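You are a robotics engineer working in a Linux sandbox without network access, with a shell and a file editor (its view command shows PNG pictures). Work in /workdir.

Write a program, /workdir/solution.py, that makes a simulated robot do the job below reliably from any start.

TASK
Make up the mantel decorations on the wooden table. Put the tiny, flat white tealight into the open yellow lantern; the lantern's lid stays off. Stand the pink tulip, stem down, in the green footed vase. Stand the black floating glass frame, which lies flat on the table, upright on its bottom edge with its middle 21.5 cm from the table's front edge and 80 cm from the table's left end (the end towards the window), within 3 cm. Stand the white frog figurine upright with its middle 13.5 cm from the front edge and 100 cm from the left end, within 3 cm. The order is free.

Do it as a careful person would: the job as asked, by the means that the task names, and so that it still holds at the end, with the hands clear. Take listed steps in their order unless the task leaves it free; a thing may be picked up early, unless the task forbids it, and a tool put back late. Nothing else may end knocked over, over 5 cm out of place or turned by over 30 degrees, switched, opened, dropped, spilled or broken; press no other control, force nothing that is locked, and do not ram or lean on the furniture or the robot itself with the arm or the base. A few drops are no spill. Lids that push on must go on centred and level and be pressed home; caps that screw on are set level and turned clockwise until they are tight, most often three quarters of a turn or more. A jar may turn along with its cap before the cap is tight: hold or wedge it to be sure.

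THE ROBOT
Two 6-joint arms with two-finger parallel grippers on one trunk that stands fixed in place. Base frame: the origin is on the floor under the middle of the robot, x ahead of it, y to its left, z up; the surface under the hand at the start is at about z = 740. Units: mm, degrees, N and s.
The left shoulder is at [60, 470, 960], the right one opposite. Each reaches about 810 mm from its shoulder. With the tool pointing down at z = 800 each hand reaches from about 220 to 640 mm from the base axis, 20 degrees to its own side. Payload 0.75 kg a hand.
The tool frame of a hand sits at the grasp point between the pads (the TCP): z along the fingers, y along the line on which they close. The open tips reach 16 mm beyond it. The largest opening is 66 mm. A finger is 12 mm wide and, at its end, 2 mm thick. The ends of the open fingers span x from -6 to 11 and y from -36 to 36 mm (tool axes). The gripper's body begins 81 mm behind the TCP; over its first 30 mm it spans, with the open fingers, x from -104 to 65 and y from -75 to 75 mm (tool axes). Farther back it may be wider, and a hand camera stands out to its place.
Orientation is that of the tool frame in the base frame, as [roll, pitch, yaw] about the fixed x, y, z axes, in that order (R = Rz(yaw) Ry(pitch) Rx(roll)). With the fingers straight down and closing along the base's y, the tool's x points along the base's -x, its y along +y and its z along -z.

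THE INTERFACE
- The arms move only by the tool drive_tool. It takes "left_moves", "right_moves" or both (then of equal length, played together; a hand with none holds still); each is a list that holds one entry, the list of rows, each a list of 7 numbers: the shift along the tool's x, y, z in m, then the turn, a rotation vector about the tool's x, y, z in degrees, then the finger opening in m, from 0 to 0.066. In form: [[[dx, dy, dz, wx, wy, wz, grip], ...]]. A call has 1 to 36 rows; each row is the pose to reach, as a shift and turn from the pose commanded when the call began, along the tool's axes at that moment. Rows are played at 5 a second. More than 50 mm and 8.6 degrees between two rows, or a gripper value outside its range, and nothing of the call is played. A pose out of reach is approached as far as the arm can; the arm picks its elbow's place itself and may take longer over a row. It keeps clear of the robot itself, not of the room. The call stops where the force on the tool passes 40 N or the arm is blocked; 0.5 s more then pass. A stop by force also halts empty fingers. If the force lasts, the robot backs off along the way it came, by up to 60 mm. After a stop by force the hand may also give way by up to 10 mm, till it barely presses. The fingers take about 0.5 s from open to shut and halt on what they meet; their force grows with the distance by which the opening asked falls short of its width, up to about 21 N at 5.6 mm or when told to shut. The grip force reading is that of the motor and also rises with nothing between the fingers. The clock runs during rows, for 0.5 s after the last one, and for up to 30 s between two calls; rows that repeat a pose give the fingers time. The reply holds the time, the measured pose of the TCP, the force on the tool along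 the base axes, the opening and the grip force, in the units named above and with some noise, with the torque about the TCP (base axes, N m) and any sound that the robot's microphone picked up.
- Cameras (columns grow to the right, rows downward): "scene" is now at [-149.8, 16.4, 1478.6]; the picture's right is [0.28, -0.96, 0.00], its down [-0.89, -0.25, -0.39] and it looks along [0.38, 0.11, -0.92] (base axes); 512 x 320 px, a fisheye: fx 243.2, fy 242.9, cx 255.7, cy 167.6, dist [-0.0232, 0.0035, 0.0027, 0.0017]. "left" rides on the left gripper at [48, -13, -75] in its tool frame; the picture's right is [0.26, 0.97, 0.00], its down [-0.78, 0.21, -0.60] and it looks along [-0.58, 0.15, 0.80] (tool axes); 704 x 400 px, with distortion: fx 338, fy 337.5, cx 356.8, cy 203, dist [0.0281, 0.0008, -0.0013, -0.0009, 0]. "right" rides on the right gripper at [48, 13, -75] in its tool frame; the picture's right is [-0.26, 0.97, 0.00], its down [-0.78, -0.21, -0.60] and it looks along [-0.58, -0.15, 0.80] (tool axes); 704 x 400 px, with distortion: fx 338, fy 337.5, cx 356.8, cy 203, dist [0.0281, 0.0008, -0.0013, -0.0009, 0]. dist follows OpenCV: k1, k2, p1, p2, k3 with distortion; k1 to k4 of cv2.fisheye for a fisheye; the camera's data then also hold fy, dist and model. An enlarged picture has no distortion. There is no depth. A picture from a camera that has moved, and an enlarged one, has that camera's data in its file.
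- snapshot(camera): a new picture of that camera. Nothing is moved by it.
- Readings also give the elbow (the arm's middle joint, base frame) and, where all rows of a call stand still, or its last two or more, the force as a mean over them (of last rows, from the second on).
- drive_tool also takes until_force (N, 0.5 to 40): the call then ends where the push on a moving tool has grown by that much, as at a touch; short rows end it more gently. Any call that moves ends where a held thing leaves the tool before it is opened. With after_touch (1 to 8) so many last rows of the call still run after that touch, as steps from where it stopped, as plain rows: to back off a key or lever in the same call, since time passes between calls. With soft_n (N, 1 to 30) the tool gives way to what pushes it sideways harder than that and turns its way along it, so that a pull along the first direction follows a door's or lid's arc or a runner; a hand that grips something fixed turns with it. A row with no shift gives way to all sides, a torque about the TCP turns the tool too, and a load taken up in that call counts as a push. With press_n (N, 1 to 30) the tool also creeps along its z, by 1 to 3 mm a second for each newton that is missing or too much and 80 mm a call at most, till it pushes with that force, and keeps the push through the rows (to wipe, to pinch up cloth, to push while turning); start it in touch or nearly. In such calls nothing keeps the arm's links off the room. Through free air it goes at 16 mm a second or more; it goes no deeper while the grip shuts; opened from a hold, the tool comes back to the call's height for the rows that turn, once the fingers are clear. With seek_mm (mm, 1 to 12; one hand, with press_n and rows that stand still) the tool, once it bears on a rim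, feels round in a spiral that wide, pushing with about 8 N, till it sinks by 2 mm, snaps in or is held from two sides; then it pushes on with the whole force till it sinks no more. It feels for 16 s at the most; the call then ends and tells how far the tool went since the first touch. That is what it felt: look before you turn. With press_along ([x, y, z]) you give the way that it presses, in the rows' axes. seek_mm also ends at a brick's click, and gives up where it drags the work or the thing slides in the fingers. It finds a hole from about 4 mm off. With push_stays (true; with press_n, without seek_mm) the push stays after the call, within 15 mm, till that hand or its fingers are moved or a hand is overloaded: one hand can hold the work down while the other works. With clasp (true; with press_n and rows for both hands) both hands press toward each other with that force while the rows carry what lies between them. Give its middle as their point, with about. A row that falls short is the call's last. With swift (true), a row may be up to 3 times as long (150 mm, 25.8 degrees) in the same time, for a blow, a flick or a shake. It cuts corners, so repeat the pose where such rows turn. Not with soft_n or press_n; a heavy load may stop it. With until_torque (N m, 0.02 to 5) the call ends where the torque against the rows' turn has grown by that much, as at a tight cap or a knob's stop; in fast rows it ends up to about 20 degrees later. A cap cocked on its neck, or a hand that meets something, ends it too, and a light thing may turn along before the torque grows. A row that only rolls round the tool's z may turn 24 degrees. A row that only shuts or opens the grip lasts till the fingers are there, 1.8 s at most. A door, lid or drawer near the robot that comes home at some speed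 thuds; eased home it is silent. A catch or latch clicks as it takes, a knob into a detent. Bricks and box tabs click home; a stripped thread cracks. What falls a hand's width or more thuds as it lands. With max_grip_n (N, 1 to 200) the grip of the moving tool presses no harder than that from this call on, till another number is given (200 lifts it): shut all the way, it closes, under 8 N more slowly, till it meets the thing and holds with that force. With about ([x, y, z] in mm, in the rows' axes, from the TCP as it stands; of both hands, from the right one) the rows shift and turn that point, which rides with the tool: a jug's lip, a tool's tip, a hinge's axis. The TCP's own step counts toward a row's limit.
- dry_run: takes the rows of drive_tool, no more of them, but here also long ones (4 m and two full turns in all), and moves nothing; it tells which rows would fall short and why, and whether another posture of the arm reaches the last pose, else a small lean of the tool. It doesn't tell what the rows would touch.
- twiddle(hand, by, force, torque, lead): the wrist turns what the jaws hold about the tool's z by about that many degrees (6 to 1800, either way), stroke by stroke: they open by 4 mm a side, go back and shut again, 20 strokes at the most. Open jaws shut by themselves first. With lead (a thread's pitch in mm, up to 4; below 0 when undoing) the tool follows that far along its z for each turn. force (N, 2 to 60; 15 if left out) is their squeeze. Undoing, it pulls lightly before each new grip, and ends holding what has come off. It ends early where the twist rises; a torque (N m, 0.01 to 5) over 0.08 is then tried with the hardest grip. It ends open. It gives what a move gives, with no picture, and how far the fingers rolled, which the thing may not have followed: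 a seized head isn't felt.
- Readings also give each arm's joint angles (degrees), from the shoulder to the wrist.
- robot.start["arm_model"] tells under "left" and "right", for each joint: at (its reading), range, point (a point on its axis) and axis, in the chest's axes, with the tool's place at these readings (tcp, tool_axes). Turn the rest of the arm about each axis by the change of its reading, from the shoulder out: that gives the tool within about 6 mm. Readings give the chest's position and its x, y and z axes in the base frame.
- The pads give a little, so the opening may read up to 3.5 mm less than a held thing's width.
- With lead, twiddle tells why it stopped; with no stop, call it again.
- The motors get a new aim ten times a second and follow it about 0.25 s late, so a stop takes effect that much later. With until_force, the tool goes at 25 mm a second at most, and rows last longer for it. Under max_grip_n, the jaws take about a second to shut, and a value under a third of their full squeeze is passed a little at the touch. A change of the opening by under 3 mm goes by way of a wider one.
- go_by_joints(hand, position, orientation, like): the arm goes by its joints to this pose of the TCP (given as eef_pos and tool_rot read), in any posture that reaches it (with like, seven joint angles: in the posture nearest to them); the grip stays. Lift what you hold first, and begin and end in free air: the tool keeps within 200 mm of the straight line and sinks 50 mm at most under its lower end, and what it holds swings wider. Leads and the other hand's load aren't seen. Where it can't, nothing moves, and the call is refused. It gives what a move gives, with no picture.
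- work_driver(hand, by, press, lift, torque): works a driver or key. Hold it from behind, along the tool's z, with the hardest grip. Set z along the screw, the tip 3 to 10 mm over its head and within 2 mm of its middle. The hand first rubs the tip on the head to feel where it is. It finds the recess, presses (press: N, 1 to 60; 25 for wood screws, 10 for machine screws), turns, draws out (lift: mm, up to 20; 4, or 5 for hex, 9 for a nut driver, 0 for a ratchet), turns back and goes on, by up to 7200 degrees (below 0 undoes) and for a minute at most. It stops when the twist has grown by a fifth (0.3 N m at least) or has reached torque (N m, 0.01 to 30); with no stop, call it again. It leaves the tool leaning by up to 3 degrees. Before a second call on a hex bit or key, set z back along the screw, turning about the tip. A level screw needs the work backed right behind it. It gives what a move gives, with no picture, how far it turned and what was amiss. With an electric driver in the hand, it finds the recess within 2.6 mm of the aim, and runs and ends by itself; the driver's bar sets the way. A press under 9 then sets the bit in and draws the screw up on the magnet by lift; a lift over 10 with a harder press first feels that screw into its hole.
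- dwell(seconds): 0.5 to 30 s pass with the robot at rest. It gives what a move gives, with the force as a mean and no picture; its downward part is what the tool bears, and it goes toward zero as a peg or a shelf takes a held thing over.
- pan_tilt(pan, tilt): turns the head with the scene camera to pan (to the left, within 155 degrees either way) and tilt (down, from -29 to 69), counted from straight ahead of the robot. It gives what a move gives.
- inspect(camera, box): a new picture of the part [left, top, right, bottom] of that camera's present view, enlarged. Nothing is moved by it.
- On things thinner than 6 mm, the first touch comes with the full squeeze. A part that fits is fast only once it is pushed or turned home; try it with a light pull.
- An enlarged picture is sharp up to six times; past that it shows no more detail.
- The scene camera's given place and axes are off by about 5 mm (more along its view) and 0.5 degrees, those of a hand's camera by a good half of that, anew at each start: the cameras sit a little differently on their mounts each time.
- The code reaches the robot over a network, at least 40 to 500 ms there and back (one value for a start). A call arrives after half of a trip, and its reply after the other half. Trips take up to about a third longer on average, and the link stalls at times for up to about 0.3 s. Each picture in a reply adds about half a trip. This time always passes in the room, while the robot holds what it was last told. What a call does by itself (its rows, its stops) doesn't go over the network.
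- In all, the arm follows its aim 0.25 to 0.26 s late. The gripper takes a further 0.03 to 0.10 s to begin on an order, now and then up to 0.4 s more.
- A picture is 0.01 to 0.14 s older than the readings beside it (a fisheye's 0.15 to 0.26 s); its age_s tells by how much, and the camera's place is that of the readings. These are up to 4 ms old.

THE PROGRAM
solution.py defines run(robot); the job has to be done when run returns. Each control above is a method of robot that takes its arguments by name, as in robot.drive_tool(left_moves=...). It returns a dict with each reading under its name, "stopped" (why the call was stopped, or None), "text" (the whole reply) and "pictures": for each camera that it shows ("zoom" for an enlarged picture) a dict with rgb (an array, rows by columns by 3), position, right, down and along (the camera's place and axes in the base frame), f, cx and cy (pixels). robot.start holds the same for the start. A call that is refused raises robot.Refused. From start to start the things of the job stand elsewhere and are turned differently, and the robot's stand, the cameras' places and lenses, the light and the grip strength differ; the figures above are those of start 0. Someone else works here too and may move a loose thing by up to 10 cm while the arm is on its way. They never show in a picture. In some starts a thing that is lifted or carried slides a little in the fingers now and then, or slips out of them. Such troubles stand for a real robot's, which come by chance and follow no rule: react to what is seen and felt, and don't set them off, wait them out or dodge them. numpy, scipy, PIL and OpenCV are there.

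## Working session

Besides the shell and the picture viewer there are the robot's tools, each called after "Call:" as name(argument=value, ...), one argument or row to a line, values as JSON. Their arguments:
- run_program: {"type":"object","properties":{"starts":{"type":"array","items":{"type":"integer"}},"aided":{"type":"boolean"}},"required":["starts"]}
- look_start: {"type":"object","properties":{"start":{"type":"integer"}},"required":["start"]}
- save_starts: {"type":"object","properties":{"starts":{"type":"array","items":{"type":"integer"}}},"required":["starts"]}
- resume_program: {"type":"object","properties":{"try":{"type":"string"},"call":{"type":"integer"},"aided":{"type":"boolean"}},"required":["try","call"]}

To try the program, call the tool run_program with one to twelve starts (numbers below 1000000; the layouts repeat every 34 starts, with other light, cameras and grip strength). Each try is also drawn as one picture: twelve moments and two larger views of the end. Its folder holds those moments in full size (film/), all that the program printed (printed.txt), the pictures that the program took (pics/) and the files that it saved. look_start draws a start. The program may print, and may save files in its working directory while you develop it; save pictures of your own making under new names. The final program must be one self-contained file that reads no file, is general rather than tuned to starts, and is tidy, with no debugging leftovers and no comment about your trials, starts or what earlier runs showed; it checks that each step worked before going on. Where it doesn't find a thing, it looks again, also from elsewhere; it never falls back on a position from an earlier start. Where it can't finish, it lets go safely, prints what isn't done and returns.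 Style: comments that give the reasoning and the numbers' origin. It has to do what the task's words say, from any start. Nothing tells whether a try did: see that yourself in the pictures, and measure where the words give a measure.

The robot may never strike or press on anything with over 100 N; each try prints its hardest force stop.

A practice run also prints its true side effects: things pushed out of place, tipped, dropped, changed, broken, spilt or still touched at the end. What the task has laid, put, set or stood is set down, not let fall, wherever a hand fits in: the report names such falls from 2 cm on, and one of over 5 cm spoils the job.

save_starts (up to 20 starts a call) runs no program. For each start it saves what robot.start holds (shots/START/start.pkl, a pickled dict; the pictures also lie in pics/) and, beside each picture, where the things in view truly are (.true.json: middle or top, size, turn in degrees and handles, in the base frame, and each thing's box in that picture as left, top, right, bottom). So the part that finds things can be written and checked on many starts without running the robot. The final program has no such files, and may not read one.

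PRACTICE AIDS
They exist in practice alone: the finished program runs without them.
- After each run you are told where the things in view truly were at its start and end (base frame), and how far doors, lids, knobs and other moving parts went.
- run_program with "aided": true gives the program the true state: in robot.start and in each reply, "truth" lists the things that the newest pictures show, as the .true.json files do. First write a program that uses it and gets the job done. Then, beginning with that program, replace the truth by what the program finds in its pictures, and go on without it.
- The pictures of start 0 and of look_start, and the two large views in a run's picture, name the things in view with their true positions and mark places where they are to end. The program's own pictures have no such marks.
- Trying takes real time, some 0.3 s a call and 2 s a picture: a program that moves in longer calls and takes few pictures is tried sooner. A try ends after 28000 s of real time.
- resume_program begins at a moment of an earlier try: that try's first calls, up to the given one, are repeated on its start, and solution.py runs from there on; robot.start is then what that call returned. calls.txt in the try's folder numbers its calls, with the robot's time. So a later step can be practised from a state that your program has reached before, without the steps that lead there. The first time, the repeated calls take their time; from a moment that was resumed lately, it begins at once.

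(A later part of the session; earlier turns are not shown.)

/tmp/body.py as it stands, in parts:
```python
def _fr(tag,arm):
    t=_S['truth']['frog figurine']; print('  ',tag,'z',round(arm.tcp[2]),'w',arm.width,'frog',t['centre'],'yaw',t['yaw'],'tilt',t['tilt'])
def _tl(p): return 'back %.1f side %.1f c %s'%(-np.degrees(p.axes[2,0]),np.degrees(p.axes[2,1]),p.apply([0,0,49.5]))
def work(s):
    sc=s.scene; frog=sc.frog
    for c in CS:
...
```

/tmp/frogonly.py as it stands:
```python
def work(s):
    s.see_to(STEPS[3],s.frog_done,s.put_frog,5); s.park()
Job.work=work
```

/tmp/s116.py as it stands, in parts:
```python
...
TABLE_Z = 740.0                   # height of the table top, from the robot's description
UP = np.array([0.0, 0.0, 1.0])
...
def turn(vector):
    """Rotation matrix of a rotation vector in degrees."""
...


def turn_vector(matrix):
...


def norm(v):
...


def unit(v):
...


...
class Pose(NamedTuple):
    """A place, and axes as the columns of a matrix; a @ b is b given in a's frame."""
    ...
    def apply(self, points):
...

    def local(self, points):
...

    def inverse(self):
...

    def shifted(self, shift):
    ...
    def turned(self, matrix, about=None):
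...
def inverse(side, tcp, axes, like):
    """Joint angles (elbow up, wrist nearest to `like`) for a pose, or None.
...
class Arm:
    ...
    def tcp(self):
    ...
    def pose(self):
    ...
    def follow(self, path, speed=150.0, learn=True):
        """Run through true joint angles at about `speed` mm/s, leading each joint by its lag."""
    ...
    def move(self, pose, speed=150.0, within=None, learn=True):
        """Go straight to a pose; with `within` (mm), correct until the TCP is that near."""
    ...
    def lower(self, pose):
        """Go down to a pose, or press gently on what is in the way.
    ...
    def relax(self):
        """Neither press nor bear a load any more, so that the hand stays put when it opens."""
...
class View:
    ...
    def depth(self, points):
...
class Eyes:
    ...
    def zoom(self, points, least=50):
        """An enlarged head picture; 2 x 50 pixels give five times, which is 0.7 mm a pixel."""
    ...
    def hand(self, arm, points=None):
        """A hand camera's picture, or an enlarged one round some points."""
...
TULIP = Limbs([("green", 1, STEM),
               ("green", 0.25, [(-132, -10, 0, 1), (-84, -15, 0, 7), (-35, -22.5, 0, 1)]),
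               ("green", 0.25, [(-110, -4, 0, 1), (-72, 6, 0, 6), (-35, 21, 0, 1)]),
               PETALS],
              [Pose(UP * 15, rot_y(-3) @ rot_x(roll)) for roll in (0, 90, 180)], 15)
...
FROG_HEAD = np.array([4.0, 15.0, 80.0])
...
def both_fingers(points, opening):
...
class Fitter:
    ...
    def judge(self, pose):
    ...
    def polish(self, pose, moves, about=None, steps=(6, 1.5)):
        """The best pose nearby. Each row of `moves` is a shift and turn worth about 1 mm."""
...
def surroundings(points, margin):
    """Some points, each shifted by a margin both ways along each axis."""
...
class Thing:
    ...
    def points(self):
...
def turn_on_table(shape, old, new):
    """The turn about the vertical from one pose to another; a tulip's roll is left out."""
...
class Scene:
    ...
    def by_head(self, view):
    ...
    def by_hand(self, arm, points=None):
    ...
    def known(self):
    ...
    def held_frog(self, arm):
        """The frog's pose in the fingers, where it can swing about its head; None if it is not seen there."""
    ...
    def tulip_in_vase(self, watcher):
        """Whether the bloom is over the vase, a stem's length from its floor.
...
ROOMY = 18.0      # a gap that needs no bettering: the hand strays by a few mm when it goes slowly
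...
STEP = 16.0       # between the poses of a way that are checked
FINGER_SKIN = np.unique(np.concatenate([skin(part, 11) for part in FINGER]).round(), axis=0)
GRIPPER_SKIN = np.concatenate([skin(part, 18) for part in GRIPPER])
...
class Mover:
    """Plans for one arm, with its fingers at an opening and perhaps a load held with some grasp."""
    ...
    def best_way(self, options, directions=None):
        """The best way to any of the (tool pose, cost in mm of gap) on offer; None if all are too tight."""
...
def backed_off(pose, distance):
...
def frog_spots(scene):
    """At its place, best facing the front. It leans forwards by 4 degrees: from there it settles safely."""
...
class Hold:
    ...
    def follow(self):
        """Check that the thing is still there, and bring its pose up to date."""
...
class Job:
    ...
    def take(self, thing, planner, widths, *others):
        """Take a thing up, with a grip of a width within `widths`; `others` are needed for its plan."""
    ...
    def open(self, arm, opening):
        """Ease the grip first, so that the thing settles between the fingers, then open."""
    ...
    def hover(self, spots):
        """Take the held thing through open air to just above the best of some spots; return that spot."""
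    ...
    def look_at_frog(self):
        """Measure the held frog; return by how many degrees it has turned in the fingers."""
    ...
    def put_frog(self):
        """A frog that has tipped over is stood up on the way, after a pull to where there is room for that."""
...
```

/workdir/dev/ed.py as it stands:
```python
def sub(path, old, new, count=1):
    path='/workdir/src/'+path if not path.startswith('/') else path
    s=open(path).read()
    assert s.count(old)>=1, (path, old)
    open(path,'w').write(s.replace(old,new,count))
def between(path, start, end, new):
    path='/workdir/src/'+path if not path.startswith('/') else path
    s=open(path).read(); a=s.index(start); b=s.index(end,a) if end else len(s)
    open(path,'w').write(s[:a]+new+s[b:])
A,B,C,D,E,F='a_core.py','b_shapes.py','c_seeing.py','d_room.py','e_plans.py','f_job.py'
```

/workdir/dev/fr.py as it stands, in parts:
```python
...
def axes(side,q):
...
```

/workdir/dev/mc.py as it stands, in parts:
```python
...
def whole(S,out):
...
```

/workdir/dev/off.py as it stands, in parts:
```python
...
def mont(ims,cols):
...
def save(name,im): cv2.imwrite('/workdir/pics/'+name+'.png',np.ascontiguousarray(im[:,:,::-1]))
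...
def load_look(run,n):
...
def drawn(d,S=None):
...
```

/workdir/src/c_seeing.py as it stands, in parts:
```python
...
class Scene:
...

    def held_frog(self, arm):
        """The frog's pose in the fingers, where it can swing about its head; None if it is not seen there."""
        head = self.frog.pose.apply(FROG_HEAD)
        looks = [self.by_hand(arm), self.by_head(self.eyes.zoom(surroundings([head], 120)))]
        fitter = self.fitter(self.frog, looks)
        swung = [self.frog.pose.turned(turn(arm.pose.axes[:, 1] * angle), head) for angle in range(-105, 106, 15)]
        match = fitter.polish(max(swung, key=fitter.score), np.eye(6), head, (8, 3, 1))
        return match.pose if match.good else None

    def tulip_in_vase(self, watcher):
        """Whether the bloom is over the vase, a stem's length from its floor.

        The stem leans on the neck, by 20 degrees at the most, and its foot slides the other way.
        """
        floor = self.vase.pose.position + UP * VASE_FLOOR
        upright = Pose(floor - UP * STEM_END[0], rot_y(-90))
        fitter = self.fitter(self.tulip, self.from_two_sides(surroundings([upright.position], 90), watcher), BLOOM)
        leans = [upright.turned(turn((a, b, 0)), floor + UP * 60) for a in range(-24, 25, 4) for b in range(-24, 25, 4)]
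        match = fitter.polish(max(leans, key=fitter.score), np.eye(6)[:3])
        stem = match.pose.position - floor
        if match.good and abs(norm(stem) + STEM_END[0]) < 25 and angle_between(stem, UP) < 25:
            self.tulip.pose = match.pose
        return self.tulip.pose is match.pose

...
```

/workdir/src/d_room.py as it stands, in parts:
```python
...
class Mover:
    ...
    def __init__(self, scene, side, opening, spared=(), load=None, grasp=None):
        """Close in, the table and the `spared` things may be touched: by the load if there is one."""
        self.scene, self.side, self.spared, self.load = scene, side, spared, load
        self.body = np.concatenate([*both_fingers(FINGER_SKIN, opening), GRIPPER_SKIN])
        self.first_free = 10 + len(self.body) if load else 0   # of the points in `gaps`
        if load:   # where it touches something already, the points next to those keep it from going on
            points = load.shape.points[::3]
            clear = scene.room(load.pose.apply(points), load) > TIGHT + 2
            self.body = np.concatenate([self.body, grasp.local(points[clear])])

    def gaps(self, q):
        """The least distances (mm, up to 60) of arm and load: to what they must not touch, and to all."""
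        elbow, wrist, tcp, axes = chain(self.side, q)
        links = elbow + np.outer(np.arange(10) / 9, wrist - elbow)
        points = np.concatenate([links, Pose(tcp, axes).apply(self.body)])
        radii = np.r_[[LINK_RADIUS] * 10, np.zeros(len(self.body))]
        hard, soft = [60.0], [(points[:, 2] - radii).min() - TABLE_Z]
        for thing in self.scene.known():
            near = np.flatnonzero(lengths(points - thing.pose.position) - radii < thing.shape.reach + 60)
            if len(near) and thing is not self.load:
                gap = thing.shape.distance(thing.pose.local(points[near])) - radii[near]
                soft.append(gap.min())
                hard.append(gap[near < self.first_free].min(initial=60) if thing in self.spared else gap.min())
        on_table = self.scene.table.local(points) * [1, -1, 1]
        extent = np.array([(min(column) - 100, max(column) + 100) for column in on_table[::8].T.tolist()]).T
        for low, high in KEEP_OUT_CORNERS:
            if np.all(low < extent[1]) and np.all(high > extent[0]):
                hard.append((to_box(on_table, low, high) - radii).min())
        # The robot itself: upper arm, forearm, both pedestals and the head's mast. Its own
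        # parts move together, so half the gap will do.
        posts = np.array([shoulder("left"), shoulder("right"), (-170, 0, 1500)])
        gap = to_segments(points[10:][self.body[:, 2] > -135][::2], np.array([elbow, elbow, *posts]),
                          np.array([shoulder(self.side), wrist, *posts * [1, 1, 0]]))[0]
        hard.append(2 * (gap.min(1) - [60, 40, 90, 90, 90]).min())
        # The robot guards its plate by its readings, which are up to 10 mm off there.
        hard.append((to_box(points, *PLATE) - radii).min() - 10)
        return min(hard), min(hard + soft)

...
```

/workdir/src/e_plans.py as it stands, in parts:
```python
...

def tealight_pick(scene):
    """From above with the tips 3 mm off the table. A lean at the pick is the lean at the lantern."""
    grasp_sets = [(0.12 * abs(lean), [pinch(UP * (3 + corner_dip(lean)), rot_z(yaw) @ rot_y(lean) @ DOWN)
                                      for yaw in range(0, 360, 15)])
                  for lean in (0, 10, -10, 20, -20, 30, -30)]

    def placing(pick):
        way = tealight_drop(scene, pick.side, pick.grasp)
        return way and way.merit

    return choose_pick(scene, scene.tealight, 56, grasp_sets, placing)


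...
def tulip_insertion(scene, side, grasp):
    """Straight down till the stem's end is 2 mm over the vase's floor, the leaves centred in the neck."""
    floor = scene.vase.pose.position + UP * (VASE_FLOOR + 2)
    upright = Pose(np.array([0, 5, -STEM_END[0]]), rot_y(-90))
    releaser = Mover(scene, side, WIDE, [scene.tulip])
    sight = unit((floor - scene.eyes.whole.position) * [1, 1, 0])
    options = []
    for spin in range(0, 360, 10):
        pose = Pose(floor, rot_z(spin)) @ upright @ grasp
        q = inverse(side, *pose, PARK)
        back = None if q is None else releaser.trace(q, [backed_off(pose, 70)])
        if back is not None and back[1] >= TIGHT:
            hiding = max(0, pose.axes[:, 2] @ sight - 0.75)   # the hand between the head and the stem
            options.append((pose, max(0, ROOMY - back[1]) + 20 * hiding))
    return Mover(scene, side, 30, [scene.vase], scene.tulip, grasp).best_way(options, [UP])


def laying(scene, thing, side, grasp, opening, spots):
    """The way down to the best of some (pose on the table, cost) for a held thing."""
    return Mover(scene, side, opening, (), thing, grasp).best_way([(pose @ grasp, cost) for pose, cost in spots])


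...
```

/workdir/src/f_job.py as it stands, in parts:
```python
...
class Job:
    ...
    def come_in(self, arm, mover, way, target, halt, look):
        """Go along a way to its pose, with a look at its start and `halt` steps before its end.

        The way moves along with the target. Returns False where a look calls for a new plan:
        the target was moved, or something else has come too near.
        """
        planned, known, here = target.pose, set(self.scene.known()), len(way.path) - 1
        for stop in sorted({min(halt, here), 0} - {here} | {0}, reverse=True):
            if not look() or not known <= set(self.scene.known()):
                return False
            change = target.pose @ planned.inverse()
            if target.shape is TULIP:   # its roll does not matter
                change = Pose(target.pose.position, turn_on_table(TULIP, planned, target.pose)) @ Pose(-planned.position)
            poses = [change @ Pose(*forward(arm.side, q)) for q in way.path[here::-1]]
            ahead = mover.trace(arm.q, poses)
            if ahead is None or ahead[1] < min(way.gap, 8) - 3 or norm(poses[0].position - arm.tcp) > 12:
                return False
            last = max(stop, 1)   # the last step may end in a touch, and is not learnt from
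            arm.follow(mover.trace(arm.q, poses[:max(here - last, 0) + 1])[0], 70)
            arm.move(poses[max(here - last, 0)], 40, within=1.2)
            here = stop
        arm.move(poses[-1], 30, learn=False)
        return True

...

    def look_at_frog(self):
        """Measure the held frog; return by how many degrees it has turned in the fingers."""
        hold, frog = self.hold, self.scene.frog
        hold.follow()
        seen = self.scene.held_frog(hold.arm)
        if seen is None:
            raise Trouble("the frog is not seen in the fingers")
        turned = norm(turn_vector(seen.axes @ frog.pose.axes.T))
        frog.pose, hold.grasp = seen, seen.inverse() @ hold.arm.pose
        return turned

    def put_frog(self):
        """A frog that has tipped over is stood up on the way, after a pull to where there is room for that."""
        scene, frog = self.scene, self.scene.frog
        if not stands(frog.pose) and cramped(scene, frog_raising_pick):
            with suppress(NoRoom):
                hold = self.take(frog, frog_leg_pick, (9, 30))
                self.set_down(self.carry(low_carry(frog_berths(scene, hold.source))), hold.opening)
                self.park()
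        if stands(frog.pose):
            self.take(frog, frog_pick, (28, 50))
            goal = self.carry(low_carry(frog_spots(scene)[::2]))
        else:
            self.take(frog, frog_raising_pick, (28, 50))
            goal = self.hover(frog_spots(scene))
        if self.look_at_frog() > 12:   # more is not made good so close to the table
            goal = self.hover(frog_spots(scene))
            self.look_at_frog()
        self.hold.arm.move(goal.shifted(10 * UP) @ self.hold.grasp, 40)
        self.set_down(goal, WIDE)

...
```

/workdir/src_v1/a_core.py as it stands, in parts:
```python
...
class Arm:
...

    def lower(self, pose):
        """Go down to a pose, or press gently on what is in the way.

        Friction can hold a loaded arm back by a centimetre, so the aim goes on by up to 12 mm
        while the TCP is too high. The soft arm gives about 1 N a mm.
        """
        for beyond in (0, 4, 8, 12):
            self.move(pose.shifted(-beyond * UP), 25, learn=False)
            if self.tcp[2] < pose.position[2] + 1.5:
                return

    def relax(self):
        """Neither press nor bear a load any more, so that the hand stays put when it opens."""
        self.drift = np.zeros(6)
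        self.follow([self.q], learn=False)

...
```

Call:
resume_program(
  try="022_start114",
  call=215,
  aided=true,
)

```text
start 114: the program ran to its end; ended at 733 s after 132 calls; force stops 1, the hardest at 40 N; side effects: none; picture: runs/028_start114/film.png
truly, at the start (base frame, mm): tealight middle [375.0, 281.0, 748.0], turned -158.0 degrees; ceramic lantern middle [479.0, 219.0, 848.0], turned -88.0 degrees; silk tulip middle [416.0, 359.0, 751.0], turned -90.0 degrees; footed vase middle [373.0, 510.0, 828.0], turned 14.0 degrees; floating frame middle [404.0, -80.0, 755.0], turned 90.0 degrees; framing table top [575.0, -50.0, 740.0], turned -90.0 degrees; frog figurine middle [439.0, -291.0, 790.0], turned -90.0 degrees; top rail middle [630.0, -300.0, 957.0], turned 78.0 degrees
truly, at the end (base frame, mm): ceramic lantern middle [479.0, 219.0, 848.0], turned -88.0 degrees; silk tulip middle [365.0, 532.0, 898.0], turned -142.0 degrees; footed vase middle [373.0, 510.0, 828.0], turned 14.0 degrees; floating frame middle [467.0, 48.0, 854.0], turned 90.0 degrees; framing table top [575.0, -50.0, 740.0], turned -90.0 degrees; frog figurine middle [380.0, -161.0, 790.0], turned -25.0 degrees
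truly, parts that move: right framing table drawer slides from 0 (shut) to 685 (open) mm: 0 at the start, 0 to 0 on the way, 0 at the end
Putting the frog at its place: the frog could not be approached.
Putting the frog at its place: the right arm was stopped: stopped in row 9 (right hand): the force on the tool passed its limit at 40 N (the readings are from after the stop); the commanded pose is now the measured one.
Not done: putting the tealight into the lantern; the tulip into the vase; the frame upright at its place.
```

```bash
cd /workdir && cut -c1-200 runs/028_start114/log.txt
```

```text
  481 #3  table [243.  848.1] 0.70 true [255. 850.]
  481 #4      upd frog seen err [-0.1  3.1] moved 13 yaw -120
  481 #4  frog_done  -> False (3s)
  494 #6       follow miss right [-0.1 -0.8  2.1 -0.1 -1.5 -0.1] F [-22.1 -18.8  -7. ] q [  39.   49.   28.   -0.  103. -156.]
  495 #10    come_in frog gap 8 tilt 0 n15 q[39, 56, 57, 0, 67, -156] miss [  1.2  -1.5 221.3] F [-20.9 -17.7  -6.5] -> False (6s)
  500 #12       follow miss right [-0.1  0.4 -0.5  0.1  0.4 -0.1] F [-24.8 -20.8  -9.9] q [  39.   50.   26.    0.  104. -156.]
  502 #16    come_in frog gap 8 tilt 0 n15 q[40, 56, 57, 0, 67, -156] miss [  0.5  -0.6 223. ] F [-22.2 -19.   -7.8] -> False (6s)
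  508 #22    come_in frog gap 9 tilt 0 n15 q[39, 56, 57, 0, 67, -156] miss [  0.5  -0.9 223.3] F [-2.5  0.  -8. ] -> False (6s)
  514 #28    come_in frog gap 9 tilt 0 n15 q[39, 56, 57, 0, 67, -156] miss [  0.6  -0.3 226.1] F [ 6.5  3.8 -3.4] -> False (6s)
  519 #30       follow miss right [-0.1 -0.2 -0.2 -0.1 -0.  -0.1] F [26.  21.3  7.5] q [  39.   50.   26.   -0.  104. -156.]
  520 #34    come_in frog gap 9 tilt 0 n15 q[39, 56, 57, 0, 67, -156] miss [  0.8  -0.5 227.7] F [23.4 19.2  7.6] -> False (6s)
  520 #34   take TROUBLE the frog could not be approached
  520 #34  put_frog TROUBLE the frog could not be approached
  531 #45  recover  -> None (27s)
  531 #46  frog_done  -> False (4s)
  553 #52    come_in frog gap 9 tilt 0 n15 q[39, 56, 57, 0, 67, -156] miss [  1.2  -0.6 220.9] F [-12.8 -10.6  -3.4] -> False (6s)
  558 #54       follow miss right [ 0.1  0.4 -0.6  0.1  0.6  0.2] F [-24.7 -20.8 -10.4] q [  40.   50.   26.    0.  105. -156.]
  568 #60        follow miss right [ 0.3 -0.3  0.4 -0.1 -0.3 -0.1] F [23.6 20.  -3.9] q [  40.   51.   57.   -1.   72. -155.]
  581 #70    come_in frog gap 10 tilt 0 n15 q[39, 56, 57, 0, 67, -156] miss [-1.4  1.1 -0.4] F [1.2 1.4 5.3] -> True (27s)
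  582 #71   take  -> right w 34.4 grasp [ 4.3 15.1 80.4] (52s)
  587 #72      follow miss right [-0.   1.  -1.7 -0.   1.  -0.3] F [-26.  -22.  -10.4] q [  40.   51.   27.   -1.  104. -156.]
  587 #72      held frog in tool [-31.3  19.6 -15.8] tilt 100 w 34.4 z 963
  602 #74      held frog in tool [-26.8  12.4 -20.7] tilt 5 w 34.0 z 933
  604 #75   STOPPED drive_tool stopped in row 9 (right hand): the force on the tool passed its limit at 40 N (the readings are from after the stop); the commanded pose is now the measured one
  605 #76  put_frog TROUBLE the right arm was stopped: stopped in row 9 (right hand): the force on the tool passed its limit at 40 N (the readings are from after the stop); the commanded pose is now t
  632 #81      held frog in tool [-31.1  19.2 -18.3] tilt 98 w 33.5 z 756
  635 #83       truth frog figurine [462.0, -140.0, 775.0] -> [462.0, -143.0, 773.0] yaw -76.0 tilt 95
  638 #85       truth frog figurine [462.0, -143.0, 773.0] -> [461.0, -148.0, 772.0] yaw -75.0 tilt 90
  640 #86   release  -> None (10s)
  652 #98      upd frog seen err [-1.7  4.5] moved 27 yaw 92
  652 #98  recover  -> None (79s)
  652 #99  frog_done  -> False (7s)
  669 #101       follow miss right [ 0.2 -0.2  0.9 -0.  -0.7  0.2] F [-23.5 -20.3  -7.2] q [40. 44. 38. -0. 98. 24.]
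  680 #108        follow miss right [-0.1 -0.3 -0.1  0.2  0.1 -0.2] F [22.5 19.  -4.1] q [39. 49. 59.  0. 71. 23.]
  688 #114    come_in frog gap 12 tilt 0 n14 q[39, 54, 61, 0, 66, 24] miss [-1.3  0.4 -1.3] F [2.7 1.5 5.3] -> True (26s)
  689 #115   take  -> right w 36.3 grasp [ 5.6 15.1 78.7] (39s)
  694 #116      follow miss right [ 0.1  0.2  0.5 -0.2 -0.3  0.1] F [-26.6 -20.9 -11. ] q [40. 45. 41. -0. 95. 24.]
  694 #116      held frog in tool [ 30.1 -21.4  -6.9] tilt 91 w 36.2 z 952
  706 #118      held frog in tool [ 27.2 -15.2 -11.4] tilt 3 w 36.2 z 868
  710 #122    held_frog true [[386.0, -161.0, 810.0], 3] -> back -4.2 side 6.3 c [ 395.4 -154.4  799.6] (5s)
  710 #122   look_at_frog  -> 6.515659763945107 (5s)
  718 #126        truth frog figurine [381.0, -160.0, 798.0] -> [380.0, -161.0, 790.0] yaw -25.0 tilt 0
  723 #129    release  -> None (10s)
  723 #129   set_down  -> None (12s)
  723 #129  put_frog  -> None (95s)
  733 #132      upd frog seen err [1.2 8.1] moved 10 yaw 68
  733 #132  frog_done  -> True (11s)
  733 #132  real 377
```

```bash
cd /workdir && ls runs/027_start116/look_005* runs/028_start114/look_012*; sed -n '72,78p' runs/028_start114/calls.txt; ls runs/028_start114/pics | wc -l;  ls runs/028_start114/film; python - <<'E'
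exec(open('/workdir/dev/off.py').read())
ims=[]
for run,ns in (('027_start116',(52,53)),('028_start114',(121,122))):
    for n in ns:
        try: d=load_look(run,n)
        except Exception as e: print(e); continue
        im=drawn(d); s=400/im.shape[0]; ims.append(cv2.resize(im,None,fx=s,fy=s)); print(run,n,d['arms']['right'])
save('a',mont(ims,2))
E
```

```text
runs/027_start116/look_0052.pkl
runs/027_start116/look_0053.pkl
runs/028_start114/look_0121.pkl
runs/028_start114/look_0122.pkl
72 204.0 s drive_tool
73 204.3 s snapshot
74 205.0 s inspect
75 205.6 s inspect
76 208.4 s drive_tool
77 209.7 s drive_tool
78 211.0 s drive_tool
132
00_431s.png
01_454s.png
02_479s.png
03_482s.png
04_508s.png
05_535s.png
06_567s.png
07_602s.png
08_634s.png
09_669s.png
10_706s.png
11_733s.png
027_start116 52 (array([ 58.4,  25.3, 131.7,  78. , -54.7, -24.8]), 35.9)
027_start116 53 (array([ 58.4,  25.3, 131.7,  78. , -54.7, -24.8]), 35.9)
028_start114 121 (array([ 29.3,  45.9, 129.6, -39.5, -89.6,   3.2]), 36.2)
028_start114 122 (array([ 29.3,  45.9, 129.6, -39.5, -89.6,   3.2]), 36.2)
```

View /workdir/pics/a.png

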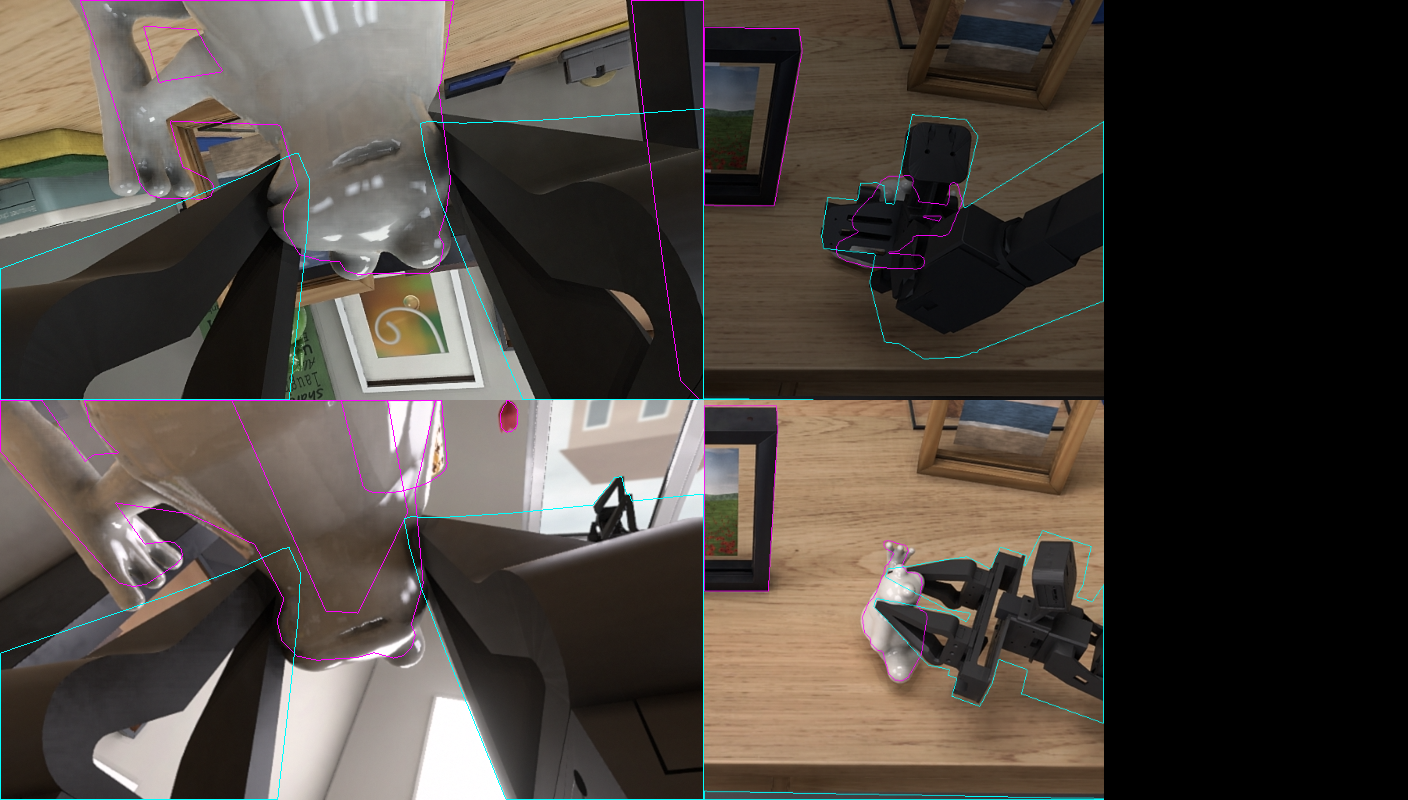

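```bash
cd /workdir && python - <<'E'
exec(open('dev/ed.py').read())
between(A,'    def lower(self, pose)','    def relax(self)','''    def lower(self, pose):
        """Go down to a pose, or till something in the way bears the hand.

        Friction can hold a loaded arm back by a centimetre, so the aim goes on in steps of 4 mm
        for as long as the TCP is too high and still follows. The soft arm gives 1 to 2 N a mm.
        """
        height = np.inf
        for beyond in (0, 4, 8, 12):
            self.move(pose.shifted(-beyond * UP), 25, learn=False)
            if self.tcp[2] < pose.position[2] + 1.5 or self.tcp[2] > height - 1.2:
                return
            height = self.tcp[2]

''')
sub(D,'''        hard, soft = [60.0], [(points[:, 2] - radii).min() - TABLE_Z]
''','''        heights = points[:, 2] - radii - TABLE_Z
        hard, soft = [60.0, heights[:10 + len(GRIPPER_SKIN)].min()], [heights.min()]
''')
sub(D,'''        self.body = np.concatenate([*both_fingers(FINGER_SKIN, opening), GRIPPER_SKIN])''','''        self.body = np.concatenate([GRIPPER_SKIN, *both_fingers(FINGER_SKIN, opening)])''')
sub(D,'''"""Close in, the table and the `spared` things may be touched: by the load if there is one."""''','''"""Fingers and load may touch the table; the `spared` things too, but only the load if there is one."""''')
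between(C,'    def held_frog(self','    def tulip_in_vase(self','''    def held_frog(self, arm):
        """The frog's pose in the fingers, where it can swing about its head; None if that is not seen.

        The hand's own camera counts only while it has the table for a background. Without it the
        head's height is taken as known, for one view shows no depth.
        """
        head, downwards = self.frog.pose.apply(FROG_HEAD), arm.pose.axes[2, 2] < -0.8
        looks = [self.by_head(self.eyes.zoom(surroundings([head], 120)))] + [self.by_hand(arm) for _ in range(downwards)]
        fitter = self.fitter(self.frog, looks)
        if fitter.judge(self.frog.pose).seen < 0.3:
            return None
        swung = [self.frog.pose.turned(turn(arm.pose.axes[:, 1] * angle), head) for angle in range(-105, 106, 15)]
        moves = np.eye(6) if downwards else np.eye(6)[[0, 1, 3, 4, 5]]
        match = fitter.polish(max(swung, key=fitter.score), moves, head, (8, 3, 1))
        return match.pose if match.good else None

''')
sub(C,"""        looks = [self.by_head(self.eyes.zoom(surroundings([head], 120)))] + [self.by_hand(arm) for _ in range(downwards)]
        fitter = self.fitter(self.frog, looks)
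""","""        looks = [self.by_hand(arm)] if downwards else []
        fitter = self.fitter(self.frog, looks + [self.by_head(self.eyes.zoom(surroundings([head], 120)))])
""")
sub(F,'''            change = target.pose @ planned.inverse()
            if target.shape is TULIP:   # its roll does not matter
                change = Pose(target.pose.position, turn_on_table(TULIP, planned, target.pose)) @ Pose(-planned.position)
''','''            change = (Pose(target.pose.apply(aim), turn_on_table(target.shape, planned, target.pose))
                      @ Pose(-planned.apply(aim)))
''')
sub(F,'''        planned, known, here = target.pose, set(self.scene.known()), len(way.path) - 1
''','''        planned, known, here = target.pose, set(self.scene.known()), len(way.path) - 1
        aim = planned.local(way.pose.position) * [1, *[target.shape is not TULIP] * 2]   # its roll does not matter
''')
sub(F,"""        aim = planned.local(way.pose.position) * [1, *[target.shape is not TULIP] * 2]   # its roll does not matter
""","""        aim = np.zeros(3) if target.shape is TULIP else planned.local(way.pose.position)   # the tulip may roll
""")
between(F,'    def look_at_frog(self)','    def put_frog(self)','''    def look_at_frog(self):
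        """Measure the held frog if it can be seen; return by how many degrees it has turned in the fingers."""
        hold, frog = self.hold, self.scene.frog
        hold.follow()
        before = frog.pose
        frog.pose = self.scene.held_frog(hold.arm) or before
        hold.grasp = frog.pose.inverse() @ hold.arm.pose
        return norm(turn_vector(frog.pose.axes @ before.axes.T))

''')
sub(F,'''            self.take(frog, frog_raising_pick, (28, 50))
            goal = self.hover(frog_spots(scene))
''','''            arm = self.take(frog, frog_raising_pick, (28, 50)).arm
            arm.move(backed_off(arm.pose, STEP), 40)
            self.look_at_frog()   # it rolls as the fingers close
            goal = self.hover(frog_spots(scene))
''')
sub(E,'''    sight = unit((floor - scene.eyes.whole.position) * [1, 1, 0])
''','')
sub(E,'''            hiding = max(0, pose.axes[:, 2] @ sight - 0.75)   # the hand between the head and the stem
            options.append((pose, max(0, ROOMY - back[1]) + 20 * hiding))''','''            options.append((pose, max(0, ROOMY - back[1]) + hiding(scene, pose)))''')
sub(E,'''def tealight_pick(scene)''','''def hiding(scene, tool):
    """The cost, up to 5 mm of gap, of a hand that reaches in from the head's side and so hides its load."""
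    return 20 * max(0, unit(tool.axes[:2, 2]) @ unit((tool.position - scene.eyes.whole.position)[:2]) - 0.75)


def tealight_pick(scene)''')
sub(E,'''    return Mover(scene, side, opening, (), thing, grasp).best_way([(pose @ grasp, cost) for pose, cost in spots])''',
'''    options = [(pose @ grasp, cost + hiding(scene, pose @ grasp) * (thing is scene.frog)) for pose, cost in spots]
    return Mover(scene, side, opening, (), thing, grasp).best_way(options)''')
E
grep -n "hiding" src/*.py; python dev/resume.py 027_start116 32 /tmp/frogonly.py
```

```text
src/e_plans.py:73:def hiding(scene, tool):
src/e_plans.py:135:            options.append((pose, max(0, ROOMY - back[1]) + hiding(scene, pose)))
src/e_plans.py:141:    options = [(pose @ grasp, cost + hiding(scene, pose @ grasp) * (thing is scene.frog)) for pose, cost in spots]
```

```bash
cd /workdir && ls && ls runs | tail -20 && wc -l src/*.py && cat mk.sh && cat dev/resume.py && cat /tmp/frogonly.py
```

```text
__pycache__
dev
mk.sh
mont.py
pics
runs
shots
solution.py
src
src_v1
start0
tab.py
020_start107
020_start108
020_start109
020_start110
020_start128
021_start104
022_start104
022_start111
022_start113
022_start114
022_start115
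022_start116
022_start117
022_start118
023_start114
024_start114
025_start104
026_start114
027_start116
028_start114
   619 src/a_core.py
   195 src/b_shapes.py
   438 src/c_seeing.py
   150 src/d_room.py
   327 src/e_plans.py
   419 src/f_job.py
  2148 total
cd /workdir; if [ "$1" = dev ]; then cat src/*.py dev/wrap.py > solution.py; else cat src/*.py > solution.py; fi; python -m py_compile solution.py && python -m pyflakes solution.py 2>/dev/null; wc -l solution.py
# usage: resume.py RUN LOOK [body.py] : builds a solution.py that takes over the state saved with that look
import sys,pickle,re,glob,numpy as np
run,n=sys.argv[1],int(sys.argv[2])
d=pickle.load(open(f'/workdir/runs/{run}/look_{n:04d}.pkl','rb'))
if 'cal' not in d:
    line=open(f'/workdir/runs/{run}/log.txt').readline(); v=[float(x) for x in re.findall(r'-?\d+\.\d*',line[line.index('['):])]
    d['cal']=(np.array(v[:6]),{k:(np.array(v[6+9*i:12+9*i]),np.r_[v[12+9*i:15+9*i],0,0,0],np.zeros(6),min(66,round(d['arms'][k][1]))) for i,k in enumerate(('left','right'))}); d['woods']={}
st={k:d[k] for k in('cal','woods','things','table','truth')}
src=''.join(open(f).read() for f in sorted(glob.glob('/workdir/src/*.py')))+open('/workdir/dev/wrap.py').read()
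src+=f'''
_ST=_pk.loads({pickle.dumps(st)!r})
class _NoPan:
    def __init__(s,r): s._r=r
    def __getattr__(s,k): return (lambda **kw:None) if k=='pan_tilt' else getattr(s._r,k)
def get_ready(robot):
    if 'left_joint angles' not in robot.start: robot._r.start=robot.dwell(seconds=0.5)
    arms={{s:Arm(robot,s) for s in MIRROR}}
    for k,a in arms.items(): a.zero,a.mount,a.drift,a.grip=_ST['cal'][1][k]; a.anchor()
    e=Eyes(_NoPan(robot),arms); e.error=_ST['cal'][0]; e.whole.position,e.whole.axes=place_head_view(e.whole,e.error); e.tiles=[e.whole]
    return e
find_table=lambda look:Pose(*_ST['table'])
_si=Scene.__init__
def _init(s,e):
    _si(s,e); s.wood.update(_ST['woods'])
    for t in s.things: p,t.resting=_ST['things'][t.name]; t.pose=p and Pose(*p)
Scene.__init__=_init
'''
if len(sys.argv)>3: src+=open(sys.argv[3]).read()
open('/workdir/solution.py','w').write(src)
def work(s):
    s.see_to(STEPS[3],s.frog_done,s.put_frog,5); s.park()
Job.work=work
```

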